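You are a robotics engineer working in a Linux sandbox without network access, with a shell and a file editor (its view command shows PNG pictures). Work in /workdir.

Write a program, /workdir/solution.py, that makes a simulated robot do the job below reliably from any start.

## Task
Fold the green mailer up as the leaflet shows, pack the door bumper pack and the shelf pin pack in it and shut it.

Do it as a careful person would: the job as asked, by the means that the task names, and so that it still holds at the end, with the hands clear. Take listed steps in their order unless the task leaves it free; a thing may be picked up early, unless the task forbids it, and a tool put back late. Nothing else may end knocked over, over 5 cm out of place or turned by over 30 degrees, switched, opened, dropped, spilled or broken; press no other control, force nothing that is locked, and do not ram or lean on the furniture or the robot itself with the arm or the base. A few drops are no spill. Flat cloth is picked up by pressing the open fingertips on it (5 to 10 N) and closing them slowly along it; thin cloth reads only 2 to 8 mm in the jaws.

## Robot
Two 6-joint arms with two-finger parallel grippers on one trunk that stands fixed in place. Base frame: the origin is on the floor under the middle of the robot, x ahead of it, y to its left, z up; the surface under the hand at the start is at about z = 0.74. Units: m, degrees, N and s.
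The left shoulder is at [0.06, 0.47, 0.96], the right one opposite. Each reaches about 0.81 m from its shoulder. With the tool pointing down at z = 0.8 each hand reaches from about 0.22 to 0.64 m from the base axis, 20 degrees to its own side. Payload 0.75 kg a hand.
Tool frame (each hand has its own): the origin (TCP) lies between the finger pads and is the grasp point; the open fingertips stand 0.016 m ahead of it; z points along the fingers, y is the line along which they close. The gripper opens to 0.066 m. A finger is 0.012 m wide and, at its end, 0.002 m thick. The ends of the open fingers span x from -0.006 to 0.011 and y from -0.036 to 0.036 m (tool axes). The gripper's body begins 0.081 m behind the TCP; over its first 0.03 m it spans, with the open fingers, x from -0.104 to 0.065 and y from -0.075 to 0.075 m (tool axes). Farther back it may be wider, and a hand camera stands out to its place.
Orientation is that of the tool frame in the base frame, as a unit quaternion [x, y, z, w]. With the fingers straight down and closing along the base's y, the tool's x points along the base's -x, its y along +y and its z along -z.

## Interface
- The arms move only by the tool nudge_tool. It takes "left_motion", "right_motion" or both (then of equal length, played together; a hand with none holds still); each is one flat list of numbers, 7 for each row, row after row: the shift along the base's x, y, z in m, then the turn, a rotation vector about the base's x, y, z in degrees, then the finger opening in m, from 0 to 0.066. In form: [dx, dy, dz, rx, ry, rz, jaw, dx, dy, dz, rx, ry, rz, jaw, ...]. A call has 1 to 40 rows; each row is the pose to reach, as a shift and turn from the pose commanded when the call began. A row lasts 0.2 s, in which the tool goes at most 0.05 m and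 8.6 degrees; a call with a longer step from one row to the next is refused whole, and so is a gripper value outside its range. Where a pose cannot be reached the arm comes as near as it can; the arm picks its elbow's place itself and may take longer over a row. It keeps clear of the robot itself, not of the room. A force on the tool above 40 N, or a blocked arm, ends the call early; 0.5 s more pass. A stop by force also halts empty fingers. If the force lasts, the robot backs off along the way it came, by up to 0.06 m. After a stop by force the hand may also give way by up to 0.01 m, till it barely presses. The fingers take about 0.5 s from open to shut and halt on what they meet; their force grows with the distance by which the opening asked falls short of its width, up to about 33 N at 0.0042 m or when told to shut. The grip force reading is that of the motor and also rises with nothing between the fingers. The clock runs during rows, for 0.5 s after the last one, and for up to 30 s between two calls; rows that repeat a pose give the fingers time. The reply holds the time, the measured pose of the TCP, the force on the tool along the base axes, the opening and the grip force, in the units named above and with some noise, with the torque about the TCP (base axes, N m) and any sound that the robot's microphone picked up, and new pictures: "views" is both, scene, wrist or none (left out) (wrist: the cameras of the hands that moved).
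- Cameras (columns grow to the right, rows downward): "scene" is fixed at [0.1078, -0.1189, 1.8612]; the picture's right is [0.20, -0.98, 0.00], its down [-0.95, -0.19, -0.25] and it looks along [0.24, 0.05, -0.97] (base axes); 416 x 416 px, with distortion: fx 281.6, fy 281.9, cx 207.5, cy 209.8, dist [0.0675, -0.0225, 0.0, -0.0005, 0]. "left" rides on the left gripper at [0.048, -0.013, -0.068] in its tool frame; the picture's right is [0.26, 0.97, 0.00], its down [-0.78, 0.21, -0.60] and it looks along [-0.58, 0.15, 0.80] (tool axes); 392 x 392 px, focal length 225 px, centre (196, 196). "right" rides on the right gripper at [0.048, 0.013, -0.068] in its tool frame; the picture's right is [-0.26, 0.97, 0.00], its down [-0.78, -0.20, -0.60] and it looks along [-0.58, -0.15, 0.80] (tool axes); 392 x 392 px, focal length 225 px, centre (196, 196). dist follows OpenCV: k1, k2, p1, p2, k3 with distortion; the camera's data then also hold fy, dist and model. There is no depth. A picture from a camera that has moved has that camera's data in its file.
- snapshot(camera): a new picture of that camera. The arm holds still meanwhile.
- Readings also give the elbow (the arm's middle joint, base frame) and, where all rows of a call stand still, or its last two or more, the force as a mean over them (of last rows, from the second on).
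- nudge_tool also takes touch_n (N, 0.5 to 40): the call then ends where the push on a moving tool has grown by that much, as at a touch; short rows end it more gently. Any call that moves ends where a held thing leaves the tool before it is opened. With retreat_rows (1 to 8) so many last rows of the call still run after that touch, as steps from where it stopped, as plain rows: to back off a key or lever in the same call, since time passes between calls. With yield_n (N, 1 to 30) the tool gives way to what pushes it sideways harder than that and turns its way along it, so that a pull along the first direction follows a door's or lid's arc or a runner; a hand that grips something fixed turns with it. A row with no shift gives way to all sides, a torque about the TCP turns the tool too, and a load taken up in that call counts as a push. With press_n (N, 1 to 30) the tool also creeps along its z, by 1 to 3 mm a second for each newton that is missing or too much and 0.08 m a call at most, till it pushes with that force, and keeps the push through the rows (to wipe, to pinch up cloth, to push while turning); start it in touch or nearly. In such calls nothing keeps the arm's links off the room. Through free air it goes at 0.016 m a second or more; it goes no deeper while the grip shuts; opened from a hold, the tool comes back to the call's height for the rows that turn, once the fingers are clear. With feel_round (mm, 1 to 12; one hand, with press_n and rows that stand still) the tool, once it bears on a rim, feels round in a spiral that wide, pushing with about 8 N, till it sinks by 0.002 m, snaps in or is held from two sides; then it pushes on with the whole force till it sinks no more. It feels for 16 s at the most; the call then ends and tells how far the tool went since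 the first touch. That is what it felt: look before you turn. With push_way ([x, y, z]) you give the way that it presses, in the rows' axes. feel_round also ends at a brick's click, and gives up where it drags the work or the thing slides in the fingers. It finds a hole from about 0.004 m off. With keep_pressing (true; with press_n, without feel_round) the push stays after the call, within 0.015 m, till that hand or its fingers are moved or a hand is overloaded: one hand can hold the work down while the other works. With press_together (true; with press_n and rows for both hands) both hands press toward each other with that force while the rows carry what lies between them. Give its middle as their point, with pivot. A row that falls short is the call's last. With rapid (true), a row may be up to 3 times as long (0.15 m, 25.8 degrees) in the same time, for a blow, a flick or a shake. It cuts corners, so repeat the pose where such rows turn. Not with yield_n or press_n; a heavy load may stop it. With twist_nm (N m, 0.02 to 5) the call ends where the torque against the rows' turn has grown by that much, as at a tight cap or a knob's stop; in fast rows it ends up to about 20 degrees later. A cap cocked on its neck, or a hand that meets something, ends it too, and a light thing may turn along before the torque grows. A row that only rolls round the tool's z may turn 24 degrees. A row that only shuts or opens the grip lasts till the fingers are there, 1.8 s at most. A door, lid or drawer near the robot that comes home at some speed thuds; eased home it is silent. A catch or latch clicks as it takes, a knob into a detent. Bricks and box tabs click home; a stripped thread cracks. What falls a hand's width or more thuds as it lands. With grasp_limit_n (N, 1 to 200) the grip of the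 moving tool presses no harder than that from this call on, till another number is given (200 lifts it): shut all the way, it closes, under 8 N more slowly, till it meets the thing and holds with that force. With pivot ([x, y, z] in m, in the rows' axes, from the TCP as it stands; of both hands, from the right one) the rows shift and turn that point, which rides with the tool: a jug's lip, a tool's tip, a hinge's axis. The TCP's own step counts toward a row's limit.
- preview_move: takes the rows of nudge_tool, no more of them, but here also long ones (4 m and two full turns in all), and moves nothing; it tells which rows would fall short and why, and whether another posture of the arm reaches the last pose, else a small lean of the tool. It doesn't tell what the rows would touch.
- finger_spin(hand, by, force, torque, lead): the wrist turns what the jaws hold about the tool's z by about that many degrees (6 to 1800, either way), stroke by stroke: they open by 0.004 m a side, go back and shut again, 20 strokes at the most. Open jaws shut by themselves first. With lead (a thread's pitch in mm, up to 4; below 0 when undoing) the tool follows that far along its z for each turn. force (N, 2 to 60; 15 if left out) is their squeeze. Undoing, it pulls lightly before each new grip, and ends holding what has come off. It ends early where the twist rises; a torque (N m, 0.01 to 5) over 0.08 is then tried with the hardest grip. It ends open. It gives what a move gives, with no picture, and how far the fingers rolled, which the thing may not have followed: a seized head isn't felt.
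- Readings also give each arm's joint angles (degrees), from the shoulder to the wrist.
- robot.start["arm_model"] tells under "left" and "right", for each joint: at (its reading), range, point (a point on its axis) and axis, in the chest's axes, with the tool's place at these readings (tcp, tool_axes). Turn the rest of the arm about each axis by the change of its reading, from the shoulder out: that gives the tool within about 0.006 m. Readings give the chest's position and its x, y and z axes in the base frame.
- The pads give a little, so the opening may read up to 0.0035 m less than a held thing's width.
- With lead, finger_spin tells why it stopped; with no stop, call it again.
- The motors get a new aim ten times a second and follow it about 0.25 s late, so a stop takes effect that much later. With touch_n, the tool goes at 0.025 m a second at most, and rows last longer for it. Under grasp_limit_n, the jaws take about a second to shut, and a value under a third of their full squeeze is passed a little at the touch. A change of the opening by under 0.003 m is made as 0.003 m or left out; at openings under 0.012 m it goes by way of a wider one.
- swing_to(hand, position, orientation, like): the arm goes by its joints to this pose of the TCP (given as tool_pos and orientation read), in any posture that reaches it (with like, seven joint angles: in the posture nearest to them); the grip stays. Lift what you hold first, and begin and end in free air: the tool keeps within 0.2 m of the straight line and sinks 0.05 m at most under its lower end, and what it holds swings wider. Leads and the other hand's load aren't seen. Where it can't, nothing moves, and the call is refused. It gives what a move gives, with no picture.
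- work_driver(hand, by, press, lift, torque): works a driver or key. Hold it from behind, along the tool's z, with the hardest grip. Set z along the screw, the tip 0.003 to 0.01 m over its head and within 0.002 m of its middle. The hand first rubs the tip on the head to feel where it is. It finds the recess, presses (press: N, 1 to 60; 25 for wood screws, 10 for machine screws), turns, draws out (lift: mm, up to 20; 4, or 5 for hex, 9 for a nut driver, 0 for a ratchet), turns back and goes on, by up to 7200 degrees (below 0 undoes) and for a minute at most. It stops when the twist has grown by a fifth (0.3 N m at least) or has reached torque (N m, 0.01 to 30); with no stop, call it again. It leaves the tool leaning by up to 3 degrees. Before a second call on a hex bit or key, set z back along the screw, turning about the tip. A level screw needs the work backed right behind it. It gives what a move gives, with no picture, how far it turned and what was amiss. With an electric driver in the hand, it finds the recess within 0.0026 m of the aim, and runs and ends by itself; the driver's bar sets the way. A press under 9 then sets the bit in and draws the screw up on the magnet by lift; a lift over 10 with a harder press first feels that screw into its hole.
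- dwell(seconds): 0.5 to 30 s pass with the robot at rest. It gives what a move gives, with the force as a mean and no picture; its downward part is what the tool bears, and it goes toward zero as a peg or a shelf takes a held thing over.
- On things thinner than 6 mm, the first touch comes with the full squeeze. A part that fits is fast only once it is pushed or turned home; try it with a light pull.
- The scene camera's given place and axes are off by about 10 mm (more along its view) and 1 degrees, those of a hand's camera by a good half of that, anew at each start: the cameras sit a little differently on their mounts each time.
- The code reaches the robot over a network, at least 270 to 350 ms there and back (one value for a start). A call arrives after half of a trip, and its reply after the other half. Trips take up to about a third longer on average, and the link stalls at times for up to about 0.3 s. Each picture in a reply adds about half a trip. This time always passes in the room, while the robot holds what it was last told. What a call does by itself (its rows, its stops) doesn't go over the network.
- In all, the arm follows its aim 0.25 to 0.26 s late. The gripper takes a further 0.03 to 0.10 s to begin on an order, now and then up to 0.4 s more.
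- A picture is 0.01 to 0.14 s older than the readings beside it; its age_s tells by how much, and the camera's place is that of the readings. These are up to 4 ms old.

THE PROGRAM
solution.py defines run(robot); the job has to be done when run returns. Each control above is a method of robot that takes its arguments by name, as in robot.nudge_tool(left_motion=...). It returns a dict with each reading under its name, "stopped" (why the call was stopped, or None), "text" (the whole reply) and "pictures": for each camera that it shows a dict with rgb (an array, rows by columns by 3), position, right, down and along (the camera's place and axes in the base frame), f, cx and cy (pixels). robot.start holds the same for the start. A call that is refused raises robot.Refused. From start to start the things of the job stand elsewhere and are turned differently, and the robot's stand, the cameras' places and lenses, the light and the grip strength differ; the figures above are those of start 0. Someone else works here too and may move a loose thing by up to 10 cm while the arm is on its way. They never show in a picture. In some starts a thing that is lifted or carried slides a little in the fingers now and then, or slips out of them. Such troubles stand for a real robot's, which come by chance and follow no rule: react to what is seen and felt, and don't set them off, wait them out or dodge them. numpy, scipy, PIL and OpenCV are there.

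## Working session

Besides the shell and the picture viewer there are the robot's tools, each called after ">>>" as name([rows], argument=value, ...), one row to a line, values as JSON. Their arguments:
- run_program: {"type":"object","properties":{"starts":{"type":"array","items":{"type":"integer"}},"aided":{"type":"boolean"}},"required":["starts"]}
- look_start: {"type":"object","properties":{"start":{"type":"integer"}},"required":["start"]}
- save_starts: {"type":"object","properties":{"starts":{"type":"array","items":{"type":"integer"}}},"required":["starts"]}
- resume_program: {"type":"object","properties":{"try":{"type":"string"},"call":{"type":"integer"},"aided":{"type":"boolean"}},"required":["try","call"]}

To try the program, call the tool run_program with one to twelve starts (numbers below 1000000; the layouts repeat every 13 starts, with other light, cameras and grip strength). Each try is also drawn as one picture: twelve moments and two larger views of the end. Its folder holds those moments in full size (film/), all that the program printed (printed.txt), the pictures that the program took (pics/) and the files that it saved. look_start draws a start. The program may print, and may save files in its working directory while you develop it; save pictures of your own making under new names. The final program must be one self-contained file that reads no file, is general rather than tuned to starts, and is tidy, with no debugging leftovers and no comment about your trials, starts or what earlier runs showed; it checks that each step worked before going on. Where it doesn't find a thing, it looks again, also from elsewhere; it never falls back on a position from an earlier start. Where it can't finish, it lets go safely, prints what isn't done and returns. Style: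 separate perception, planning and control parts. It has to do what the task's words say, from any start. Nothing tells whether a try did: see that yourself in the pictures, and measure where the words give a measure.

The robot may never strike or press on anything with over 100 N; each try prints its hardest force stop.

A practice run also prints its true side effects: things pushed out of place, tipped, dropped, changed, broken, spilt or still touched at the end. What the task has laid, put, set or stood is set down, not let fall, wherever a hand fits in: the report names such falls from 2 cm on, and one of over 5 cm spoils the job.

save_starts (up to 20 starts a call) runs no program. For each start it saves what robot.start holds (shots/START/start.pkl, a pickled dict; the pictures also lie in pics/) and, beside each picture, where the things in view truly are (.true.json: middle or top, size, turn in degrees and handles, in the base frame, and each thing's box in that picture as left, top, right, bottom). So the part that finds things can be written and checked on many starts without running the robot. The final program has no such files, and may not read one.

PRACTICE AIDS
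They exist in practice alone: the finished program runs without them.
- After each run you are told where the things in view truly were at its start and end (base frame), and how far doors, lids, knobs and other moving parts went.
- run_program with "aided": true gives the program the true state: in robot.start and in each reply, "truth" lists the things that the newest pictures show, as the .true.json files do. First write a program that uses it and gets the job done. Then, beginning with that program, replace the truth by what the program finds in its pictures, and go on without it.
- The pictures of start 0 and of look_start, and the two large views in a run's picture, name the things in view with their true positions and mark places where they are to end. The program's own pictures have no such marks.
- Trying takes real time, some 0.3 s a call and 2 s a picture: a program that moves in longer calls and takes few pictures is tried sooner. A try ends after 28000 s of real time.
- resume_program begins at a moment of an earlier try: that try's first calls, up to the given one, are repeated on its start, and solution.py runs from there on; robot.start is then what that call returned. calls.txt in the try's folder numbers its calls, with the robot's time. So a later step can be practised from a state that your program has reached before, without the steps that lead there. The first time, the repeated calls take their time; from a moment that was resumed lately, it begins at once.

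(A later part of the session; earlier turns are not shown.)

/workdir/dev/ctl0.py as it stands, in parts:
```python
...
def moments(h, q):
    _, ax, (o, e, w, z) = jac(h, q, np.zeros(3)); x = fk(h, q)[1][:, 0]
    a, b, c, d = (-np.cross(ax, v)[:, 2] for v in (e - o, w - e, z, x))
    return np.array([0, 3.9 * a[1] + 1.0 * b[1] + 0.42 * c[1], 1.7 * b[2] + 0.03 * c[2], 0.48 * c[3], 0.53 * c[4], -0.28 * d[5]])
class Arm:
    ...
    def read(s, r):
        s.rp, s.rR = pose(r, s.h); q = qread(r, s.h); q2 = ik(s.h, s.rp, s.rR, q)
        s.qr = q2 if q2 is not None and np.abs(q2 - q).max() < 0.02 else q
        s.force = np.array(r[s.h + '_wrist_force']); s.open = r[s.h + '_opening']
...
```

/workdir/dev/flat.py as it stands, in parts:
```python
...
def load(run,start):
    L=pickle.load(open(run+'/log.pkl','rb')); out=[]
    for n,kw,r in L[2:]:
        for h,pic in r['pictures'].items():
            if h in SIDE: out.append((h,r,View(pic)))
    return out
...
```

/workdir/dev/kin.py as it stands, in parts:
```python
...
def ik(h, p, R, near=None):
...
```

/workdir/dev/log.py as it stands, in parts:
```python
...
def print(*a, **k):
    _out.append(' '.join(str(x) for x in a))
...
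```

```bash
cd /workdir; cat dev/lib0.py dev/kin.py dev/ctl0.py dev/log.py dev/mk.sh dev/out.sh
```

```text
import numpy as np, cv2, pickle, json
from scipy.spatial.transform import Rotation as Rot

DOWN = np.diag([-1.0, 1.0, -1.0])
def rz(d): return Rot.from_euler('z', d, degrees=True).as_matrix()
def ry(d): return Rot.from_euler('y', d, degrees=True).as_matrix()
def rx(d): return Rot.from_euler('x', d, degrees=True).as_matrix()

class Bot:
    def __init__(s, robot):
        s.r = robot; s.last = robot.start
        s.p = {}; s.R = {}; s.j = {}
        for h in ('left', 'right'):
            s.p[h] = np.array(s.last[h + '_tool_pos'], float)
            s.R[h] = Rot.from_quat(s.last[h + '_orientation']).as_matrix()
            s.j[h] = 0.066
    def rows(s, h, way, step=0.04, ang=7.0):
        p0, R0, j0 = s.p[h], s.R[h], s.j[h]
        out = []
        for w in way:
            p1 = p0 if w[0] is None else np.array(w[0], float)
            R1 = R0 if w[1] is None else w[1]
            j1 = j0 if len(w) < 3 or w[2] is None else w[2]
            rv = Rot.from_matrix(R1 @ R0.T).as_rotvec()
            n = max(1, int(np.ceil(max(np.linalg.norm(p1 - p0) / step, np.degrees(np.linalg.norm(rv)) / ang))))
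            for i in range(1, n + 1):
                out.append((p0 + (p1 - p0) * i / n, Rot.from_rotvec(rv * i / n).as_matrix() @ R0, j1))
            p0, R0, j0 = p1, R1, j1
        return out
    def move(s, left=None, right=None, step=0.04, ang=7.0, **kw):
        plan = {h: s.rows(h, w, step, ang) for h, w in (('left', left), ('right', right)) if w}
        n = max(len(v) for v in plan.values())
        for h in plan: plan[h] += [plan[h][-1]] * (n - len(plan[h]))
        for a in range(0, n, 40):
            args = {}
            for h in plan:
                fl = []
                for p, R, j in plan[h][a:a + 40]:
                    fl += list(p - s.p[h]) + list(Rot.from_matrix(R @ s.R[h].T).as_rotvec(degrees=True)) + [j]
                args[h + '_motion'] = [float(x) for x in fl]
            k = dict(kw)
            if a + 40 < n: k.pop('views', None)
            s.last = s.r.nudge_tool(**args, **k)
            for h in plan: s.p[h], s.R[h], s.j[h] = plan[h][a:a + 40][-1]
            if s.last['stopped']:
                print('STOP', s.last['stopped']); break
        return s.last
    def snap(s, c):
        r = s.r.snapshot(camera=c); return r

def tool(zdir, ydir):
    z = np.array(zdir, float); z /= np.linalg.norm(z)
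    y = np.array(ydir, float); y -= z * (y @ z); y /= np.linalg.norm(y)
    return np.c_[np.cross(y, z), y, z]
def truth(r):
    return {t['name'].replace('green mailer ', ''): t for t in r.get('truth', [])}
def show(r, names=None):
    T = truth(r)
    m = T.get('green mailer')
    print('   T', m and (m['centre'], m['yaw'], m['tilt']), {n: t['now'] for n, t in T.items() if 'now' in t and abs(t['now']) > 0.6})
def rd(b, h):
    r = b.last
    R = Rot.from_quat(r[h + '_orientation']).as_matrix()
    print('%6.1f' % r['time'], h, 'pos', r[h + '_tool_pos'], 'cmd-pos', np.round(1000 * (b.p[h] - r[h + '_tool_pos']), 1), 'rot', np.round(Rot.from_matrix(b.R[h] @ R.T).as_rotvec(degrees=True), 1), 'F', r[h + '_wrist_force'], 'op', r[h + '_opening'], r['stopped'])
def sync(b, h):
    b.p[h] = np.array(b.last[h + '_tool_pos']); b.R[h] = Rot.from_quat(b.last[h + '_orientation']).as_matrix()

SIDE = {'left': -1.0, 'right': 1.0}
SHOULDER = {'left': np.array([0.06, 0.47, 0.96]), 'right': np.array([0.06, -0.47, 0.96])}
UPPER, FORE, HAND = np.array([0.06, 0.0, 0.3]), 0.3, 0.1994
QMIN = np.radians([-175, -104, 2, -175, -105, -175]); QMAX = np.radians([175, 70, 178, 175, 126, 175])
def Rz(a): c, s = np.cos(a), np.sin(a); return np.array([[c, -s, 0], [s, c, 0], [0, 0, 1.0]])
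def Ry(a): c, s = np.cos(a), np.sin(a); return np.array([[c, 0, s], [0, 1.0, 0], [-s, 0, c]])
def Rx(a): c, s = np.cos(a), np.sin(a); return np.array([[1.0, 0, 0], [0, c, -s], [0, s, c]])
def fk(h, q):
    s = SIDE[h]
    R = Rz(s * q[0]) @ Ry(q[1]); p = SHOULDER[h] + R @ UPPER
    R = R @ Ry(q[2]); p = p + FORE * R[:, 2]
    R = R @ Rz(s * q[3]) @ Ry(q[4]) @ Rz(s * q[5])
    return p + HAND * R[:, 2], R
def ik(h, p, R, near=None):
    s = SIDE[h]
    w = p - HAND * R[:, 2] - SHOULDER[h]
    yaw = np.arctan2(w[1], w[0]); r = np.hypot(w[0], w[1]); d = np.linalg.norm(w)
    a = np.linalg.norm(UPPER); off = np.arctan2(UPPER[0], UPPER[2])
    c = (d * d - a * a - FORE ** 2) / (2 * a * FORE)
    if abs(c) >= 1: return None
    bend = np.arccos(c)
    q1 = np.arctan2(r, w[2]) - np.arctan2(FORE * np.sin(bend), a + FORE * np.cos(bend)) - off
    q2 = bend + off
    M = (Rz(yaw) @ Ry(q1 + q2)).T @ R
    out = []
    for sg in (1, -1):
        q4 = sg * np.arccos(np.clip(M[2, 2], -1, 1))
        q3 = np.arctan2(sg * M[1, 2], sg * M[0, 2]); q5 = np.arctan2(sg * M[2, 1], -sg * M[2, 0])
        out.append(np.array([s * yaw, q1, q2, s * q3, q4, s * q5]))
    if near is None: return out[0]
    return min(out, key=lambda q: np.abs(q - near).sum())
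def qread(r, h):
    return np.radians(np.delete(r[h + '_joint angles'], 2))
def pose(r, h):
    return np.array(r[h + '_tool_pos']), Rot.from_quat(r[h + '_orientation']).as_matrix()

SLACK = np.radians([0.17, 0.8, 0.5, 0.25, 0.25, 0.2])
SAG = np.radians(1.0)
GIVE = np.radians([0.3, 0.15, 0.18, 0.8, 0.8, 1.0])
def jac(h, q, tip):
    s = SIDE[h]; R = Rz(s * q[0]); ax = [np.array([0, 0, s]), R[:, 1], R[:, 1]]
    o = SHOULDER[h]; R = R @ Ry(q[1]); e = o + R @ UPPER; R = R @ Ry(q[2]); w = e + FORE * R[:, 2]
    ax.append(s * R[:, 2]); R = R @ Rz(s * q[3]); ax.append(R[:, 1]); R = R @ Ry(q[4]); ax.append(s * R[:, 2])
    ax = np.array(ax); pts = np.array([o, o, e, w, w, w])
    return np.cross(ax, tip - pts), ax, (o, e, w, R[:, 2])
def moments(h, q):
    _, ax, (o, e, w, z) = jac(h, q, np.zeros(3)); x = fk(h, q)[1][:, 0]
    a, b, c, d = (-np.cross(ax, v)[:, 2] for v in (e - o, w - e, z, x))
    return np.array([0, 3.9 * a[1] + 1.0 * b[1] + 0.42 * c[1], 1.7 * b[2] + 0.03 * c[2], 0.48 * c[3], 0.53 * c[4], -0.28 * d[5]])
class Arm:
    def __init__(s, h, r):
        s.h = h; s.off = np.zeros(6); s.base = np.zeros(3); s.jaw = 0.066; s.F = np.zeros(3)
        s.read(r)
        s.cp = fk(h, s.qr - SAG * moments(h, s.qr))[0]; s.cR = DOWN.copy()
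        s.q = s.qr.copy(); s.e = np.zeros(6); s.bias = np.zeros(6); s.load = np.zeros(6); s.cp[2] -= 0.0018
    def read(s, r):
        s.rp, s.rR = pose(r, s.h); q = qread(r, s.h); q2 = ik(s.h, s.rp, s.rR, q)
        s.qr = q2 if q2 is not None and np.abs(q2 - q).max() < 0.02 else q
        s.force = np.array(r[s.h + '_wrist_force']); s.open = r[s.h + '_opening']
    def true(s, q):
        p, R = fk(s.h, q + s.off); return p + s.base, R
    def now(s): return s.true(s.qr)
    def aim(s): return s.true(s.q)
    def solve(s, p, R, near):
        q = ik(s.h, p - s.base, R, near)
        if q is None or (q - s.off < QMIN).any() or (q - s.off > QMAX).any(): raise ValueError('unreachable %s %s %s' % (s.h, p, q))
        return q - s.off
class Ctl:
    def __init__(s, robot):
        s.r = robot; s.last = robot.start; s.a = {h: Arm(h, robot.start) for h in SIDE}
    def plan(s, h, way, step, ang):
        a = s.a[h]; p0, R0 = a.aim(); j0 = a.jaw; F0 = a.F; q = a.q; e = a.e; out = []; l0 = a.load
        for w in way:
            w = list(w) + [None] * 4
            p1 = p0 if w[0] is None else np.array(w[0], float); R1 = R0 if w[1] is None else w[1]
            j1 = j0 if w[2] is None else w[2]; F1 = F0 if w[3] is None else np.array(w[3], float)
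            rv = Rot.from_matrix(R1 @ R0.T).as_rotvec()
            n = max(1, int(np.ceil(max(np.linalg.norm(p1 - p0) / step, np.degrees(np.linalg.norm(rv)) / ang, np.linalg.norm(F1 - F0) / 4) - 1e-6)))
            for i in range(1, n + 1):
                p = p0 + (p1 - p0) * i / n; R = Rot.from_rotvec(rv * i / n).as_matrix() @ R0; F = F0 + (F1 - F0) * i / n
                q1 = a.solve(p, R, q); load = GIVE * (jac(h, q1, p + 0.016 * R[:, 2])[0] @ F)
                e = np.clip(e + 6 * (q1 - q + load - l0), -SLACK, SLACK); q = q1; l0 = load
                out.append((q, e, F, j1) + fk(h, q + e + load + a.bias - SAG * moments(h, q)) + (load,))
            p0, R0, j0, F0 = p1, R1, j1, F1
        return out
    def move(s, left=None, right=None, step=0.03, ang=6.0, **kw):
        plan = {h: s.plan(h, w, step, ang) for h, w in (('left', left), ('right', right)) if w}
        n = max(len(v) for v in plan.values())
        for h in plan: plan[h] += [plan[h][-1]] * (n - len(plan[h]))
        for i in range(0, n, 40):
            args = {h + '_motion': [float(x) for row in plan[h][i:i + 40] for x in np.r_[row[4] - s.a[h].cp, Rot.from_matrix(row[5] @ s.a[h].cR.T).as_rotvec(degrees=True), row[3]]] for h in plan}
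            k = dict(kw)
            if i + 40 < n: k.pop('views', None)
            r = s.last = s.r.nudge_tool(**args, **k)
            for h in plan:
                a = s.a[h]; a.q, a.e, a.F, a.jaw, a.cp, a.cR, a.load = plan[h][i:i + 40][-1]
            for a in s.a.values(): a.read(r)
            notes = [l for l in r['text'].split('\n') if ': [' not in l and not l.startswith(('time', 'left_', 'right_', 'stops so'))]
            if notes: print('NOTE', notes)
            if r['stopped']:
                for a in s.a.values(): a.cp, a.cR = a.rp, a.rR; a.q = a.qr; a.F = np.zeros(3); a.load = np.zeros(6)
                break
        return s.last
    def trim(s, h):
        a = s.a[h]; err = a.q - a.qr
        a.bias += err * np.clip(np.abs(a.e) / SLACK, 0.3, 1); a.q = a.qr.copy()
    def snap(s, c): return s.r.snapshot(camera=c)
    def rd(s, h, M=np.eye(3)):
        a = s.a[h]; p, R = a.now(); p1, R1 = a.aim()
        print('%6.1f' % s.last['time'], h, 'err', np.round(1e3 * M.T @ (p + .016 * R[:, 2] - p1 - .016 * R1[:, 2]), 1), 'dq', np.round(np.degrees(a.qr - a.q), 2), 'F', np.round(M.T @ a.force, 1), 'op', a.open)
def cal4(b):
    b.a['left'].off = np.radians([-0.2, 0, .4, .6, -2.6, -2.0]); b.a['left'].base = np.array([-6.1, .7, .6]) / 1e3
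    b.a['right'].off = np.radians([.7, 0, .2, -2.5, .5, 2.2]); b.a['right'].base = np.array([2.1, 1.9, -1.2]) / 1e3

import pickle as _pk, builtins as _bi, traceback as _tb
class _Spy:
    def __init__(s, robot):
        s._r = robot; s.log = [('start', {}, robot.start)]; s.start = robot.start; s.Refused = robot.Refused
    def __getattr__(s, n):
        f = getattr(s._r, n)
        def g(**kw):
            r = f(**kw); s.log.append((n, kw, r)); return r
        return g
_run0 = run
_out = []
def print(*a, **k):
    _out.append(' '.join(str(x) for x in a))
def run(robot):
    spy = _Spy(robot)
    try:
        _run0(spy)
    except BaseException:
        _bi.print(_tb.format_exc()[-900:])
    finally:
        _pk.dump(spy.log, open('log.pkl', 'wb'))
        open('out.txt', 'w').write('\n'.join(_out) + '\n')
        if _out: _bi.print(_out[-1][:200])
cd /workdir; cat dev/lib0.py dev/kin.py dev/ctl0.py $1 dev/log.py > solution.py; python3 dev/dry.py ${2:-4} 2>&1 | tail -8
cd /workdir; R=$(ls -d runs/* | tail -1); echo $R; cut -c1-${1:-200} $R/out.txt | tr -s ' '
```

```bash
cd /workdir; cat dev/flat.py dev/e7.py dev/dry.py dev/mont.py
```

```text
exec(open('dev/lib0.py').read()); exec(open('dev/kin.py').read())
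from scipy.ndimage import map_coordinates
HALF=np.array([(0,-116.6),(5,-118),(8.7,-121.6),(10,-126.6),(101,-126.6),(101,-124.9),(135,-122.6),(160.3,-109),(160.3,-71),(157.5,-67.9),(103.2,-67.9),(103.2,-65.3),(167.8,-65.3),(167.8,-61.2),(234,-58),(234,-46),(237.3,-44),(237.3,-22),(234,-20),(234,20),(237.3,22),(237.3,44),(234,46),(234,58),(167.8,61.2),(167.8,65.3),(103.2,65.3),(103.2,67.9),(157.5,67.9),(160.3,71),(160.3,109),(135,122.6),(101,124.9),(101,127.5),(93,127.5),(93,130),(103,132),(110,136),(120,144.5),(130,156.5),(146.3,181),(146.3,225.5),(93,244.3),(93,251.9),(87,251.9),(87,288),(85.5,295.5),(81,302),(74.5,306.3),(67,307.7),(0,307.7)],float)
def samples(half,step=3.0):
    P=[];N=[]
    for a,b in zip(half[:-1],half[1:]):
        l=np.linalg.norm(b-a)
        if l<8 or (a[0]>237) or (abs(a[1]-b[1])<.1 and 63<abs(a[1])<68 and max(a[0],b[0])<171): continue
        t=(b-a)/l
        for s in np.arange(3,l-2,step): P.append(a+t*s);N.append([t[1],-t[0]])
    P=np.array(P);N=np.array(N)
    return np.r_[P,P*[-1,1]],np.r_[N,N*[-1,1]]
class View:
    def __init__(s,pic):
        s.rgb=pic['rgb']; im=s.rgb.astype('f4')
        s.g=im[...,1]-im[...,0]; s.lum=im.max(2)
        s.C=np.array(pic['position'])*1e3; s.R=np.c_[pic['right'],pic['down'],pic['along']]
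        u,_,vt=np.linalg.svd(s.R); s.R=u@vt
        s.f=pic['f']; s.c=np.array([pic['cx'],pic['cy']])-.5
    def proj(s,P,C,R):
        X=(P-C)@R; return X[...,:2]/np.maximum(X[...,2:],1)*s.f+s.c
def smp(img,xy): return map_coordinates(img,[xy[...,1],xy[...,0]],order=1,mode='nearest')
def fit(v,P3,N3,C,R,radii=(25,15,8,4,3,3)):
    for rad in radii:
        x=v.proj(P3,C,R); t=v.proj(P3+np.cross(N3,[0,0,1]),C,R)-x; n=np.c_[-t[:,1],t[:,0]]; n/=np.linalg.norm(n,axis=1)[:,None]
        n*=np.sign(((v.proj(P3+N3,C,R)-x)*n).sum(1))[:,None]
        ok=((x>rad*.3+3)&(x<388-rad*.3)).all(1)
        s=np.arange(-rad-2,rad+2.1,.5); pts=x[:,None]+s[None,:,None]*n[:,None]
        g=smp(v.g,pts); lum=smp(v.lum,pts)
        d=g[:,:-6]-g[:,6:]; k=np.argmax(d*(1-.3*np.abs(s[3:-3])/rad),1); i=np.arange(len(x))
        kk=np.clip(k[:,None]+np.arange(-3,4),0,d.shape[1]-1); w=np.maximum(d[i[:,None],kk]-.5*d[i,k][:,None],0)+1e-9
        off=(w*s[3:-3][kk]).sum(1)/w.sum(1)
        ko=np.clip(k+3+8,0,len(s)-1)
        ok&=(d[i,k]>20)&(smp(v.lum,x+n*(off+4)[:,None])>95)&(smp(v.g,x+n*(off+4)[:,None])<0)
        tgt=x+n*off[:,None]
        for it in range(3):
            def r(e): return ((v.proj(P3[ok],C+e[:3],Rot.from_rotvec(e[3:]/300).as_matrix()@R)-tgt[ok])*n[ok]).sum(1)
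            r0=r(np.zeros(6)); J=np.array([(r(e*.01)-r0)/.01 for e in np.eye(6)]).T
            w=1/(1+(r0/max(.4,rad/5))**2)
            H=J.T@(J*w[:,None]); e=-np.linalg.solve(H+np.eye(6)*(.3 if rad>5 else .003),J.T@(w*r0))
            C=C+e[:3]; R=Rot.from_rotvec(e[3:]/300).as_matrix()@R
    return C,R,ok,r0,H,tgt
def load(run,start):
    L=pickle.load(open(run+'/log.pkl','rb')); out=[]
    for n,kw,r in L[2:]:
        for h,pic in r['pictures'].items():
            if h in SIDE: out.append((h,r,View(pic)))
    return out
TP=pickle.load(open('dev/truepose.pkl','rb'))
def world(start,P,z=742.3):
    x,y,a=TP[start%13]; M=rz(a)
    return np.c_[P,np.zeros(len(P))]@M.T+[x,y,z]
if __name__=='__main__':
    P,N=samples(HALF); P3=world(4,P); N3=np.c_[N,0*N[:,0]]@rz(TP[4][2]).T
    s=4; U,V=np.meshgrid(np.arange(-250,250,1/s),np.arange(320,-140,-1/s)); G=world(4,np.c_[U.ravel(),V.ravel()]).reshape(U.shape+(3,))
    acc=np.zeros(U.shape+(3,),'f4'); ws=np.zeros(U.shape,'f4'); res=[]
    for run in ('runs/008_start4','runs/008_start17'):
        for h,r,v in load(run,4):
            C,R,ok,r0,H,tgt=fit(v,P3,N3,v.C,v.R)
            res.append((run,h,r,v,C,R,ok.sum(),np.median(np.abs(r0)),H))
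            if np.median(np.abs(r0))>.8 or ok.sum()<100: continue
            x=v.proj(G,C,R).astype('f4'); o=cv2.remap(v.rgb,x[...,0],x[...,1],cv2.INTER_CUBIC)
            m=cv2.erode(cv2.dilate((v.lum>95).astype('u1'),np.ones((5,5))),np.ones((11,11)),borderValue=0)
            w=cv2.remap(m.astype('f4'),x[...,0],x[...,1],cv2.INTER_LINEAR)*((C[2]-742)/np.linalg.norm(G-C,axis=2)**2*200)**3
            acc+=o*w[...,None]; ws+=w
    print([(a[6],round(a[7],2)) for a in res][::4])
    pickle.dump(res,open('/tmp/res.pkl','wb'))
    o=((acc+acc[:,::-1])/(ws+ws[:,::-1]+1e-9)[...,None])[:,250*s:,::-1].astype('u1').copy(); cv2.imwrite('/tmp/o.png',o)
    for p in HALF: cv2.circle(o,(int(p[0]*s),int((320-p[1])*s)),2,(0,0,255),-1)
    for u in range(0,251,10): cv2.line(o,(u*s,0),(u*s,10 if u%50 else 25),(0,0,255))
    for v in range(-140,321,10): cv2.line(o,(0,(320-v)*s),(10 if v%50 else 25,(320-v)*s),(0,0,255))
    cv2.imwrite('v/o.png',o[:1600])
def run(robot):
    b = Ctl(robot); cal4(b)
    M = rz(-94.4); c = np.array([0.33375, 0.03793, 0.74])
    W = lambda u, v, w: c + M @ np.array([u, v, w]) / 1000
    U, V, Z = M.T
    b.move(left=[([0.33, 0.3, 0.95], None)], right=[([0.36, -0.15, 0.90], None)])
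    def probe(h, way):
        a = b.a[h]
        fl = [float(x) for p, R in way for x in np.r_[p - a.cp, Rot.from_matrix(R @ a.cR.T).as_rotvec(degrees=True), 0.066]]
        return robot.preview_move(**{h + '_motion': fl})['text']
    if hasattr(robot, 'log'):
      for name, R in (('down', DOWN), ('rz90', rz(90) @ DOWN), ('rz180', rz(179) @ DOWN), ('rz90 rx30', rx(30) @ rz(90) @ DOWN), ('leanfront20', ry(-20) @ rz(90) @ DOWN)):
        for z in (0.757, 0.80):
            print(name, z, probe('right', [(np.array([0.36, -0.1, z]), rz(60) @ DOWN)] + [(np.array([x, -0.1, z]), R) for x in np.arange(0.36, 0.169, -0.01)])[:330])
    RL = tool(-Z + 0.45 * U + 0.2 * V, -V)
    tipL = W(-30, 50, 3 + 2.5) - RL[:, 2] * 0.016
    b.move(left=[(tipL + 0.1 * Z, RL, 0.0), (tipL + 0.02 * Z, RL)])
    b.move(left=[(tipL, RL), (tipL, RL, None, (0, 0, -15))], step=0.006); b.rd('left', M)
    for name, hinge, L, vv in (('ear', 99.9, 60.4, 93), ('side', 103.2, 130.8, 0)):
        def at(phi, rad, lean, low=1.0):
            d = U * np.cos(phi) + Z * np.sin(phi); n = -U * np.sin(phi) + Z * np.cos(phi)
            R = tool(-Z * np.cos(lean) - U * np.sin(lean), -U)
            return W(hinge, vv, 1.5) + d * rad / 1e3 - Z * low / 1e3 - R @ [0, 0, 0.016], R, d
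        lean = np.radians(19)
        p, R, d = at(0, L + 8, lean)
        b.move(right=[(p + 0.08 * Z, R, 0.0), (p + 0.012 * Z, R)]); b.move(right=[(p + 0.005 * Z, R)] * 2, step=0.003); b.rd('right', M); b.trim('right')
        b.move(right=[(p + 0.0005 * Z, R)], step=0.002); b.rd('right', M)
        p, R, d = at(0, L + 2, lean)
        b.move(right=[(p, R)], step=0.002); b.rd('right', M)
        b.move(right=[(p, R, None, -6 * d)] * 2, step=0.002); b.rd('right', M)
        da = 10 if name == 'ear' else 4
        for a0 in (0, da, 2 * da):
            way = []
            for a in np.radians(np.linspace(a0, a0 + da, 5)[1:]):
                p, R, d = at(a, L + 2, lean); way.append((p, R, None, -6 * d))
            b.move(right=way, views='wrist'); b.rd('right', M); show(b.last)
        p, R, d = at(np.radians(3 * da), L + 15, lean)
        b.move(right=[(p, R, None, (0, 0, 0))], step=0.004, views='wrist'); b.rd('right', M); show(b.last)
        if name == 'side': break
        lean = np.radians(40)
        for top in (50, 90, 120, 150):
            b.move(right=[at(0, L + 15, lean, -3)[:2]], step=0.01)
            way = []
            for a in np.radians(np.arange(0, top + 1, 6)):
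                p, R, d = at(a, 48, lean, 0); way.append((p + 0.003 * (U * np.sin(a) - Z * np.cos(a)) + Z * max(0, 0.006 - a * 0.03), R))
            b.move(right=way, step=0.007, views='wrist'); print('top', top); b.rd('right', M); show(b.last)
            b.move(right=way[::-2] + [at(0, L + 15, lean, -3)[:2]], step=0.02, views='wrist'); show(b.last)
        robot.dwell(seconds=20); show(b.snap('right'))
        b.move(right=[(b.a['right'].aim()[0] + 0.06 * Z, None)])
# dry run: an ideal robot that only checks the rows
import sys,pickle,numpy as np
from scipy.spatial.transform import Rotation as Rot
g={}; exec(open('solution.py').read(),g)
class Fake:
    class Refused(Exception): pass
    def __init__(s,n):
        s.start=pickle.load(open(f'shots/{n}/start.pkl','rb')); s.r=dict(s.start); s.p={};s.R={}; s.n=0
        for h in ('left','right'):
            q=g['qread'](s.start,h); s.p[h]=g['fk'](h,q-g['SAG']*g['moments'](h,q))[0]; s.R[h]=g['DOWN']
    def nudge_tool(s,**kw):
        s.r=dict(s.r); s.n+=1
        for h in ('left','right'):
            if h+'_motion' in kw:
                m=np.array(kw[h+'_motion']).reshape(-1,7); mm=np.r_[np.zeros((1,7)),m]
                assert np.linalg.norm(np.diff(mm[:,:3],axis=0),axis=1).max()<=.05
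                rr=Rot.from_rotvec(mm[:,3:6],degrees=True); a=np.degrees((rr[1:]*rr[:-1].inv()).magnitude()).max(); assert a<=8.6,a
                s.p[h]=s.p[h]+m[-1,:3]; s.R[h]=rr[-1].as_matrix()@s.R[h]
                q=g['ik'](h,s.p[h],s.R[h],g['qread'](s.r,h)); q=q+g['SAG']*g['moments'](h,q); p,R=g['fk'](h,q)
                s.r[h+'_tool_pos']=list(p); s.r[h+'_orientation']=list(Rot.from_matrix(R).as_quat()); s.r[h+'_joint angles']=list(np.insert(np.degrees(q),2,0)); s.r[h+'_opening']=m[-1,6]
        s.r['time']+=.2*len(m)+.9; s.r['text']=''
        return s.r
    def snapshot(s,camera): return s.r
    def dwell(s,seconds): return s.r
f=Fake(int(sys.argv[1])); g['_run0'](f); print('dry ok',f.n,'calls',round(f.r['time']),'s')
import sys,cv2,numpy as np
# mont.py out cols scale files...
out,cols,sc=sys.argv[1],int(sys.argv[2]),float(sys.argv[3])
ims=[]
for f in sys.argv[4:]:
    im=cv2.imread(f)
    if f.endswith('left.png') or f.endswith('right.png'): im=im[::-1,::-1].copy()
    im=cv2.resize(im,None,fx=sc,fy=sc,interpolation=cv2.INTER_CUBIC if sc>1 else cv2.INTER_AREA)
    cv2.putText(im,f.split('/')[-1][:-4],(3,12),0,0.4,(0,0,255),1)
    ims.append(im)
H=max(i.shape[0] for i in ims);W=max(i.shape[1] for i in ims)
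ims=[cv2.copyMakeBorder(i,0,H-i.shape[0],0,W-i.shape[1],0) for i in ims]
while len(ims)%cols: ims.append(np.zeros_like(ims[0]))
cv2.imwrite(out,np.vstack([np.hstack(ims[r:r+cols]) for r in range(0,len(ims),cols)]))
```

View /workdir/start0/pics/000_scene.png

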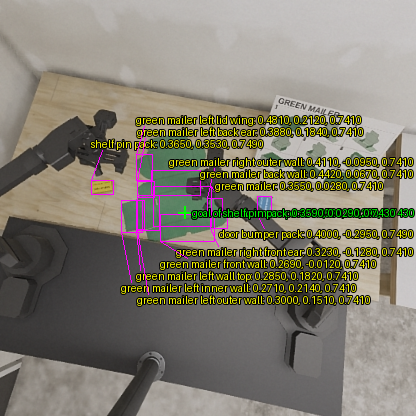

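```bash
cd /workdir; ls v runs/011_start4 runs/011_start4/film runs/007_start4 pics; cat runs/011_start4/printed.txt | head -60; sh dev/out.sh 160 | tail -50
```

```text
pics:

runs/007_start4:
calls.txt
film
film.png
log.pkl
out.txt
pics
printed.txt
solution.py

runs/011_start4:
calls.txt
film
film.png
log.pkl
out.txt
pics
printed.txt
solution.py

runs/011_start4/film:
00_0s.png
01_9s.png
02_16s.png
03_27s.png
04_32s.png
05_40s.png
06_50s.png
07_62s.png
08_86s.png
09_98s.png
10_104s.png
11_104s.png

v:
m.png
o.png
p.png
s0.png
scenes.png
   T ([0.333, 0.038, 0.741], -94.0, 0) {}
rz90 0.757 right hand would fall short: row 13, 14, 15, 16, 17, 18, 19, 20, 21 (row 13: the arm would meet the robot's body; short by 0.004 m and 0.0 degrees; n
rz90 0.8 right hand would fall short: row 15, 16, 17, 18, 19, 20, 21 (row 15: the arm would meet the robot's body; short by 0.005 m and 0.0 degrees; no clear po
rz180 0.757 right hand would fall short: row 18, 19, 20, 21 (row 18: the arm would meet the robot's body; short by 0.006 m and 0.0 degrees; no clear posture rea
rz180 0.8 right hand would fall short: row 19, 20, 21 (row 19: the arm would meet the robot's body; short by 0.008 m and 0.0 degrees; no clear posture reaches t
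rz90 rx30 0.757 right hand would fall short: row 13, 14, 15, 16, 17, 18, 19, 20, 21 (row 13: the arm would meet the robot's body; short by 0.004 m and 0.0 degre
rz90 rx30 0.8 right hand would fall short: row 15, 16, 17, 18, 19, 20, 21 (row 15: the arm would meet the robot's body; short by 0.008 m and 0.0 degrees; no cle
leanfront20 0.757 right hand would fall short: row 11, 12, 13, 14, 15, 16, 17, 18, 19, 20, 21 (row 11: the arm would meet the robot's body; short by 0.012 m and
leanfront20 0.8 right hand would fall short: row 13, 14, 15, 16, 17, 18, 19, 20, 21 (row 13: the arm would meet the robot's body; short by 0.005 m and 0.0 degre
 11.7 left err [-1.9 -3.8 -2.1] dq [ 0.12 -0.04 0.32 -0.62 0.46 0.19] F [2.5 3.6 9.4] op 0.0
 15.6 right err [ 3.6 -1.5 -1.5] dq [-0.28 -0.16 0.74 0.47 -0.21 -0.95] F [ 1.1 -2.9 1.9] op 0.0
 17.0 right err [-3.7 -0.5 1.2] dq [ 0.49 -0.1 -0.05 -0.15 -0.55 0.47] F [ 2.1 -3. 1.6] op 0.0
 18.6 right err [-3. 0.6 1.6] dq [ 0.33 0.04 -0.54 -0.65 0.15 0.99] F [ 4.6 -4.2 5. ] op 0.0
 20.1 right err [-11. -2. 3.4] dq [ 1.02 0.03 -0.64 0.81 -0.54 0.53] F [ 0.2 -0.8 -0.2] op 0.0
 21.7 right err [-9.3 -1.2 2.8] dq [ 0.96 0.06 -0.64 0.06 -0.51 0.76] F [ 0.4 -0.1 -3.5] op 0.0
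 T ([0.334, 0.038, 0.741], -94.0, 0) {}
 23.5 right err [-8.1 -0.9 3.1] dq [ 0.88 -0.16 -0.24 0.11 -0.93 0.6 ] F [-1.5 0.6 -2.4] op 0.0
 T ([0.333, 0.038, 0.741], -94.0, 0) {}
 25.3 right err [-6.9 -1. 0.6] dq [ 0.76 0.15 -0.26 0.13 -0.94 0.36] F [-0.1 -0.2 -2.2] op 0.0
 T ([0.333, 0.038, 0.741], -94.0, 0) {}
 27.1 right err [-0.9 0.1 0.2] dq [ 0.1 -0.04 0.08 0.1 -0.31 -0.55] F [-3.1 2.8 -2.3] op 0.0
 T ([0.333, 0.038, 0.741], -94.0, 0) {}
top 50
 32.1 right err [-2.6 -1.8 1.8] dq [ 0.24 -0.09 -0.07 0.34 0.3 -0.32] F [-0.1 -0. -3. ] op 0.0
 T ([0.333, 0.038, 0.741], -94.0, 0) {}
 T ([0.333, 0.038, 0.741], -94.0, 0) {}
top 90
 40.3 right err [-2.5 -1. 2.2] dq [ 0.19 -0.14 0.02 0.77 0.04 -0.53] F [ 2. -3.3 1.7] op 0.0
 T ([0.333, 0.038, 0.741], -94.0, 0) {}
 T ([0.333, 0.038, 0.741], -94.0, 0) {}
top 120
 50.1 right err [-2.7 -0.8 1.9] dq [ 0.36 -0.17 -0.01 0.3 -0.4 -0.21] F [ 2.2 -2.1 2.1] op 0.0
 T ([0.333, 0.038, 0.741], -94.0, 0) {}
 T ([0.333, 0.038, 0.741], -94.0, 0) {}
top 150
 61.5 right err [-3.1 -1.1 2.5] dq [ 0.24 -0.16 0.15 1.46 -0.22 -1.36] F [ 2.9 -1.8 1.5] op 0.0
 T ([0.333, 0.038, 0.741], -94.0, 0) {}
 T ([0.333, 0.038, 0.741], -94.0, 0) {}
 T ([0.333, 0.038, 0.741], -94.0, 0) {}
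 92.1 right err [ 1.2 -4. -2.3] dq [ 0.14 0.19 0.48 1.08 -0.06 -1.14] F [ 0.9 -1.9 1.1] op 0.0
 93.5 right err [-3.4 3.2 1.8] dq [ 0.11 -0.01 -0.53 -0.06 -0.16 0.49] F [ 2. -1.5 1.4] op 0.0
 95.3 right err [-3. 2.9 3. ] dq [ 0.19 -0.33 -0.28 -0.26 -0.35 0.51] F [ 1.2 -1.8 1.7] op 0.0
 96.7 right err [-6.9 3.8 5.1] dq [ 0.36 -0.39 -0.68 0.5 -0.16 0.52] F [ 1. -0. 0.9] op 0.0
 98.4 right err [-8.2 2.2 5.1] dq [ 0.68 -0.35 -0.77 0.15 -0.08 0.64] F [-1. -0.5 -1.7] op 0.0
 T ([0.333, 0.038, 0.741], -94.0, 0) {}
 100.1 right err [-8. 3.5 5.5] dq [ 0.57 -0.3 -0.99 -0.33 0.04 1.04] F [ 0.5 -0.4 -3.1] op 0.0
 T ([0.333, 0.038, 0.741], -94.0, 0) {}
 101.9 right err [-7.6 3.3 5.6] dq [ 0.59 -0.36 -0.91 -0.52 -0.05 1.36] F [ 0.6 -0.9 -2.4] op 0.0
 T ([0.333, 0.038, 0.741], -94.0, 0) {}
 103.7 right err [-2.8 2.3 3.3] dq [ 0.02 -0.34 -0.24 0.44 -0.08 -0.28] F [-3.2 2.1 -2.1] op 0.0
 T ([0.333, 0.038, 0.741], -94.0, 0) {}
```

```bash
cd /workdir; python3 dev/mont.py v/m.png 2 1.0 runs/007_start4/film/04*.png runs/007_start4/film/08*.png; python3 -c "
import cv2; print(cv2.imread('runs/007_start4/film/00_0s.png').shape)"; ls runs/002_start1/pics runs/003_start3/pics
```

```text
(400, 640, 3)
runs/002_start1/pics:
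000_left.json
000_left.png
000_right.json
000_right.png
000_scene.json
000_scene.png

runs/003_start3/pics:
000_left.json
000_left.png
000_right.json
000_right.png
000_scene.json
000_scene.png
001_left.json
001_left.png
001_right.json
001_right.png
001_scene.json
001_scene.png
002_right.json
002_right.png
003_right.json
003_right.png
004_right.json
004_right.png
006_right.json
006_right.png
007_right.json
007_right.png
008_right.json
008_right.png
010_right.json
010_right.png
010_scene.json
010_scene.png
011_right.json
011_right.png
012_right.json
012_right.png
014_right.json
014_right.png
015_right.json
015_right.png
016_right.json
016_right.png
018_right.json
018_right.png
019_right.json
019_right.png
```

View /workdir/v/m.png

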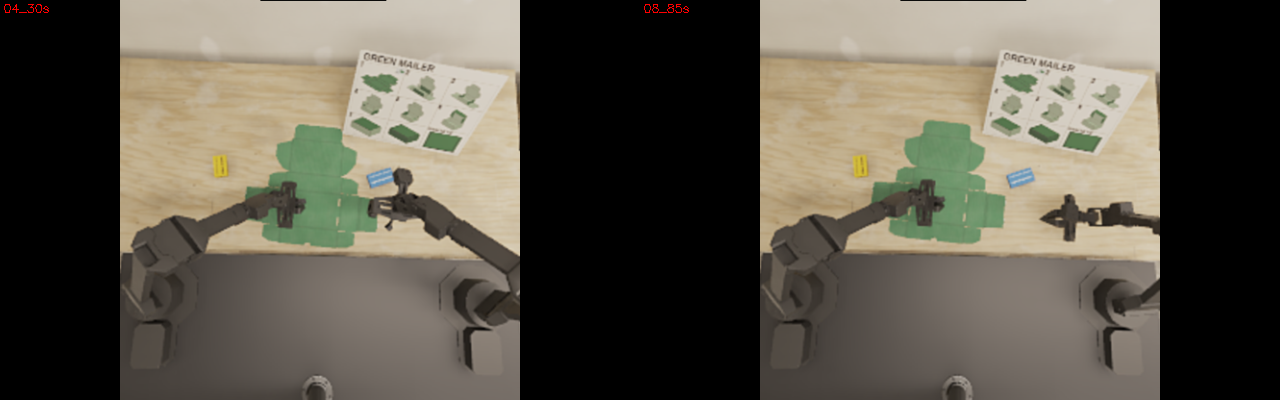

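View /workdir/v/o.png

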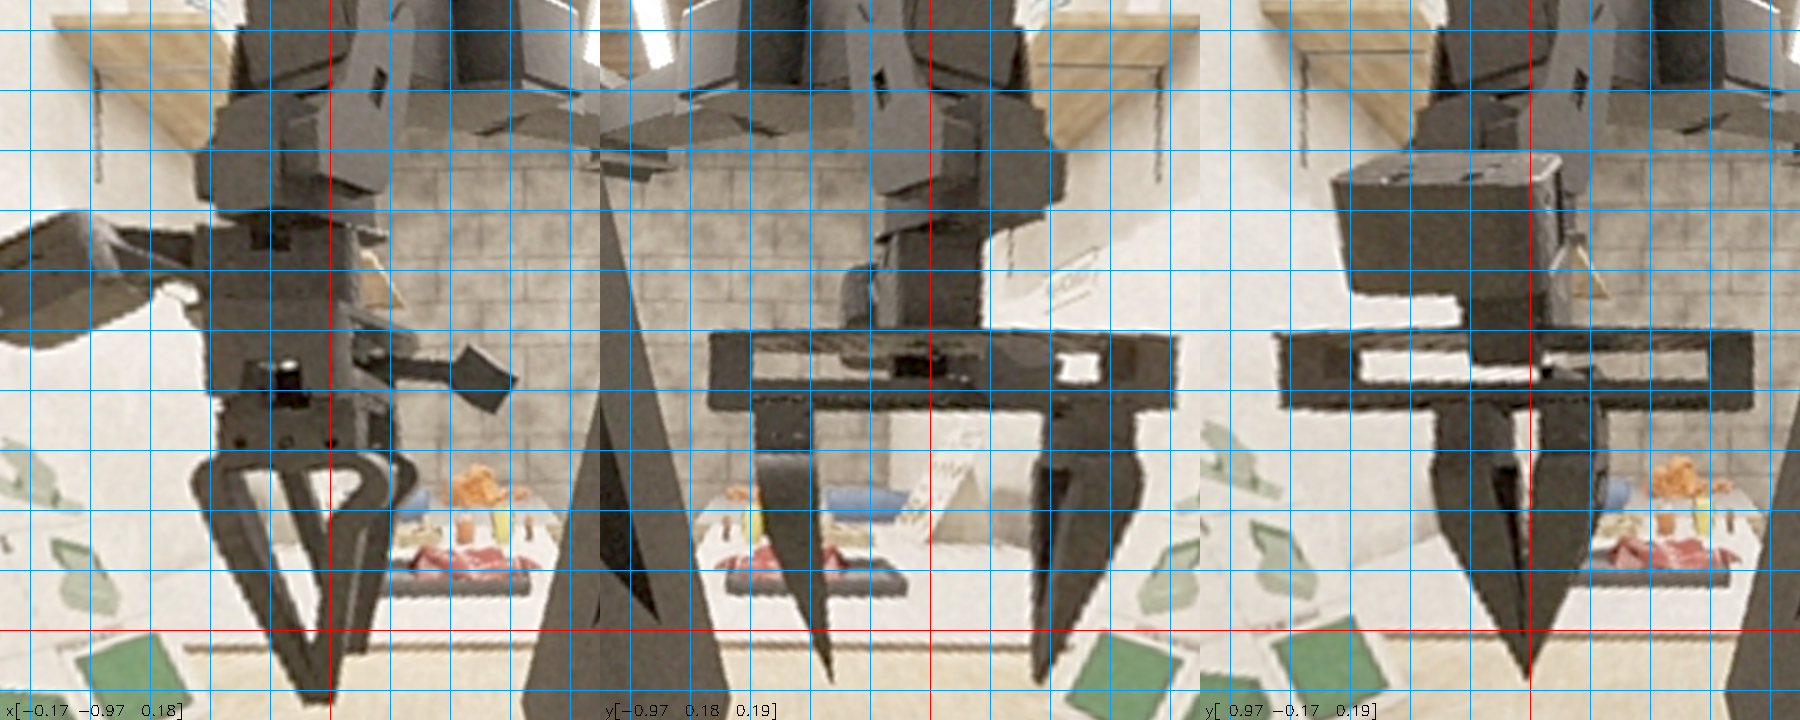

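```bash
cd /workdir; cat dev/servo.py | head -70; cat > /tmp/a.py <<'E'
exec(open('dev/lib0.py').read()); exec(open('dev/kin.py').read()); exec(open('dev/ctl0.py').read())
np.set_printoptions(precision=2,suppress=True,linewidth=200)
L=pickle.load(open('runs/011_start4/log.pkl','rb'))
h='right'; a=Arm(h,L[0][2]); cp,cR=a.cp.copy(),a.cR.copy()
for n,kw,r in L[1:]:
    if n!='nudge_tool' or h+'_motion' not in kw: continue
    m=np.array(kw[h+'_motion']).reshape(-1,7); cp=cp+m[-1,:3]; cR=Rot.from_rotvec(m[-1,3:6],degrees=True).as_matrix()@cR
    a.read(r); qc=ik(h,cp,cR,a.qr)
    print(len(m),np.degrees(qc),np.degrees(a.qr-qc),np.degrees(a.qr-qc)-moments(h,qc),r[h+'_wrist_force'])
E
python3 /tmp/a.py | head -24
```

```text
exec(open('dev/lib0.py').read()); exec(open('dev/kin.py').read()); exec(open('dev/ctl0.py').read())
from scipy.optimize import least_squares
np.set_printoptions(suppress=True,linewidth=170)
def basis(h,q):
    _,ax,(o,e,w,z)=jac(h,q,np.zeros(3)); R=fk(h,q)[1]
    f=lambda vec,n: np.r_[-np.cross(ax,vec)[:n,2],np.zeros(6-n)]
    return np.array([f(e-o,2),f(w-e,3),f(z*.1,6),f(R[:,0]*.1,6),f(R[:,1]*.1,6)])
S=[]
for run,last in (('runs/008_start4',999),('runs/008_start17',999),('runs/010_start4',39.5)):
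  for h in SIDE:
    L=pickle.load(open(run+'/log.pkl','rb'))
    q0=qread(L[0][2],h); p0=fk(h,q0-SAG*moments(h,q0))[0]; seq=[]; p,R=p0,DOWN
    for n,kw,r in L[1:]:
        if h+'_motion' not in kw or r['time']>last: continue
        m=np.array(kw[h+'_motion']).reshape(-1,7)
        rows=[(p+x[:3],Rot.from_rotvec(x[3:6],degrees=True).as_matrix()@R) for x in m]; p,R=rows[-1]
        q=ik(h,*pose(r,h),qread(r,h)); J,ax,_=jac(h,q,p)
        seq.append(([ik(h,a,b,q) for a,b in rows[-4:]],q,basis(h,q),np.abs(m[:,:6]).max(),np.linalg.inv(np.c_[J,ax].T),R))
    S.append((run,h,q0,seq))
def res(x,k):
    run,h,q,seq=S[k]; o=x[18+6*(k%2):24+6*(k%2)]; out=[]
    for rows,qr,B,big,Ji,R in seq:
        mo=np.array([x[6]*B[0,1],0])
        g=np.array([0,x[6]*B[0,1]+x[7]*B[1,1]+x[8]*B[2,1],x[9]*B[1,2]+x[10]*B[2,2],x[11]*B[2,3]+x[12]*B[3,3],x[13]*B[2,4]+x[14]*B[3,4],x[15]*B[3,5]]); g=np.radians(g)
        d=np.radians(x[:6]); dq=Ji@np.r_[o[:3]/1e3,R@np.radians(o[3:])]
        for qc in rows: q=np.clip(q,qc+dq+g-d,qc+dq+g+d)
        out.append(np.degrees(q-qr)); q=qr
    return np.array(out)
s=least_squares(lambda x:np.r_[np.concatenate([res(x,k).ravel() for k in range(len(S))]),0.003*x[6:]],np.r_[.2,.8,.5,.3,.3,.2,np.zeros(24)],loss='soft_l1',f_scale=.2)
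print('d',s.x[:6].round(2),'g',s.x[6:16].round(2),'\noff',s.x[18:].round(2))
for k in range(len(S)):
    r=res(s.x,k); big=np.array([a[3] for a in S[k][3]])
    print(S[k][:2],'mean',r.mean(0).round(2),'rms big',r[big>0.01].std(0).round(2),'small',r[big<.01].std(0).round(2))
print(res(s.x,5).round(2))
4 [47.24 19.5  91.71 -0.65 67.56 48.02] [ 0.08  1.47  0.01  0.31  0.1  -0.23] [ 0.08  0.57 -0.47  0.31  0.09 -0.23] [3.7, 3.2, -0.2]
7 [36.17 34.89 99.87 28.27 33.82 19.17] [-0.08 -0.1   0.52 -0.01  0.06 -0.54] [-0.08 -1.28  0.15  0.08 -0.01 -0.64] [-0.6, -0.3, 1.0]
4 [36.17 35.82 99.69 28.85 33.   18.46] [-0.11  0.22  0.77  0.13  0.1  -0.65] [-0.11 -0.97  0.4   0.22  0.03 -0.75] [-3.0, -0.9, 1.9]
3 [36.79 36.59 98.32 28.27 32.7  19.35] [ 0.05  0.13  1.31  0.48 -0.46 -0.59] [ 0.05 -1.07  0.94  0.57 -0.53 -0.69] [-3.2, -1.9, 1.6]
4 [37.38 37.16 97.22 27.81 33.47 20.42] [-0.11  0.28  0.83 -0.02 -0.25 -0.06] [-0.11 -0.93  0.46  0.07 -0.33 -0.16] [-4.5, -4.3, 5.0]
3 [37.97 36.25 96.92 28.83 32.65 20.44] [-0.02  1.19  1.02  0.42 -0.11 -0.54] [-0.02 -0.03  0.64  0.51 -0.2  -0.65] [-0.8, -0.1, -0.2]
4 [38.05 34.17 96.86 27.35 34.45 21.67] [-0.07  1.93  0.98  0.2  -0.59 -0.3 ] [-0.07  0.73  0.58  0.29 -0.68 -0.41] [-0.1, -0.4, -3.5]
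4 [38.29 33.15 96.38 26.29 35.87 23.14] [-0.12  1.62  1.32  0.29 -1.02 -0.47] [-0.12  0.43  0.92  0.38 -1.12 -0.58] [0.7, 1.5, -2.4]
4 [38.69 32.43 95.52 25.21 37.37 24.78] [-0.2   1.84  1.24  0.37 -1.05 -0.7 ] [-0.2   0.66  0.83  0.47 -1.15 -0.81] [-0.2, 0.1, -2.2]
4 [36.75 30.46 98.62 25.14 37.85 23.07] [-0.01  1.74  0.47  0.72 -0.7  -1.2 ] [-0.01  0.6   0.07  0.82 -0.79 -1.3 ] [3.0, 2.9, -2.3]
4 [ 28.08  36.53 110.46  80.63  33.56 -37.23] [ 0.23  0.5  -0.04  0.67 -0.63 -1.35] [ 0.23 -0.7  -0.33  0.81 -0.42 -1.54] [1.0, 0.9, 0.5]
12 [ 33.21  32.87 104.07  71.9   32.79 -22.38] [-0.21  1.78  1.27  0.9  -0.29 -1.29] [-0.21  0.55  0.91  1.07 -0.18 -1.48] [0.0, 0.1, -3.0]
7 [ 28.08  34.93 110.46  80.63  33.56 -37.23] [ 0.14  2.12 -0.2   0.86 -0.52 -0.81] [ 0.14  0.92 -0.5   1.   -0.32 -1.  ] [3.2, 2.2, -2.9]
1 [ 28.08  34.93 110.46  80.63  33.56 -37.23] [ 0.15  2.05 -0.11  0.89 -0.52 -0.85] [ 0.15  0.85 -0.42  1.04 -0.32 -1.04] [3.5, 1.4, -3.6]
19 [ 36.5   34.94  98.88  66.3   32.01 -12.83] [-0.26  0.16  1.39  1.32  0.   -1.5 ] [-0.26 -1.11  1.01  1.49  0.07 -1.68] [-3.4, -1.7, 1.7]
10 [ 28.08  34.93 110.46  80.63  33.56 -37.23] [-0.    2.04  0.17  0.94 -0.3  -1.42] [-0.    0.84 -0.13  1.08 -0.1  -1.61] [3.0, 1.5, -2.9]
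1 [ 28.08  34.93 110.46  80.63  33.56 -37.23] [-0.03  2.    0.18  0.75 -0.2  -1.23] [-0.03  0.8  -0.13  0.9  -0.   -1.42] [2.6, 1.3, -2.9]
24 [38.85 37.72 94.33 64.34 31.26 -8.56] [-0.09  0.19  1.38  0.85 -0.42 -1.18] [-0.09 -1.14  0.99  1.02 -0.38 -1.36] [-2.3, -2.0, 2.1]
13 [ 28.08  34.93 110.46  80.63  33.56 -37.23] [ 0.17  1.97 -0.16  0.38 -0.26 -0.82] [ 0.17  0.77 -0.46  0.53 -0.06 -1.01] [2.7, 1.6, -3.4]
1 [ 28.08  34.93 110.46  80.63  33.56 -37.23] [ 0.14  1.95 -0.05  0.63 -0.19 -1.1 ] [ 0.14  0.75 -0.36  0.78  0.01 -1.29] [2.8, 1.6, -3.6]
29 [40.53 41.6  90.41 65.11 30.17 -7.92] [-0.21  0.25  1.54  1.52 -0.23 -1.92] [-0.21 -1.14  1.15  1.68 -0.2  -2.11] [-2.0, -2.8, 1.5]
15 [ 28.08  34.93 110.46  80.63  33.56 -37.23] [-0.17  1.97 -0.03  0.46 -0.2  -0.9 ] [-0.17  0.77 -0.33  0.61 -0.   -1.09] [3.4, 1.5, -2.4]
2 [ 28.08  25.85 111.14  68.48  36.06 -22.66] [-0.31  1.81  0.42  1.79 -0.42 -1.98] [-0.31  0.71  0.06  1.97 -0.3  -2.17] [3.3, 2.5, -2.1]
7 [ 37.93  21.49 128.17  42.82  21.12   4.22] [-0.36  0.11  0.63  2.16 -0.33 -3.18] [-0.36 -0.79  0.37  2.22 -0.34 -3.28] [0.3, 0.4, 1.0]
```

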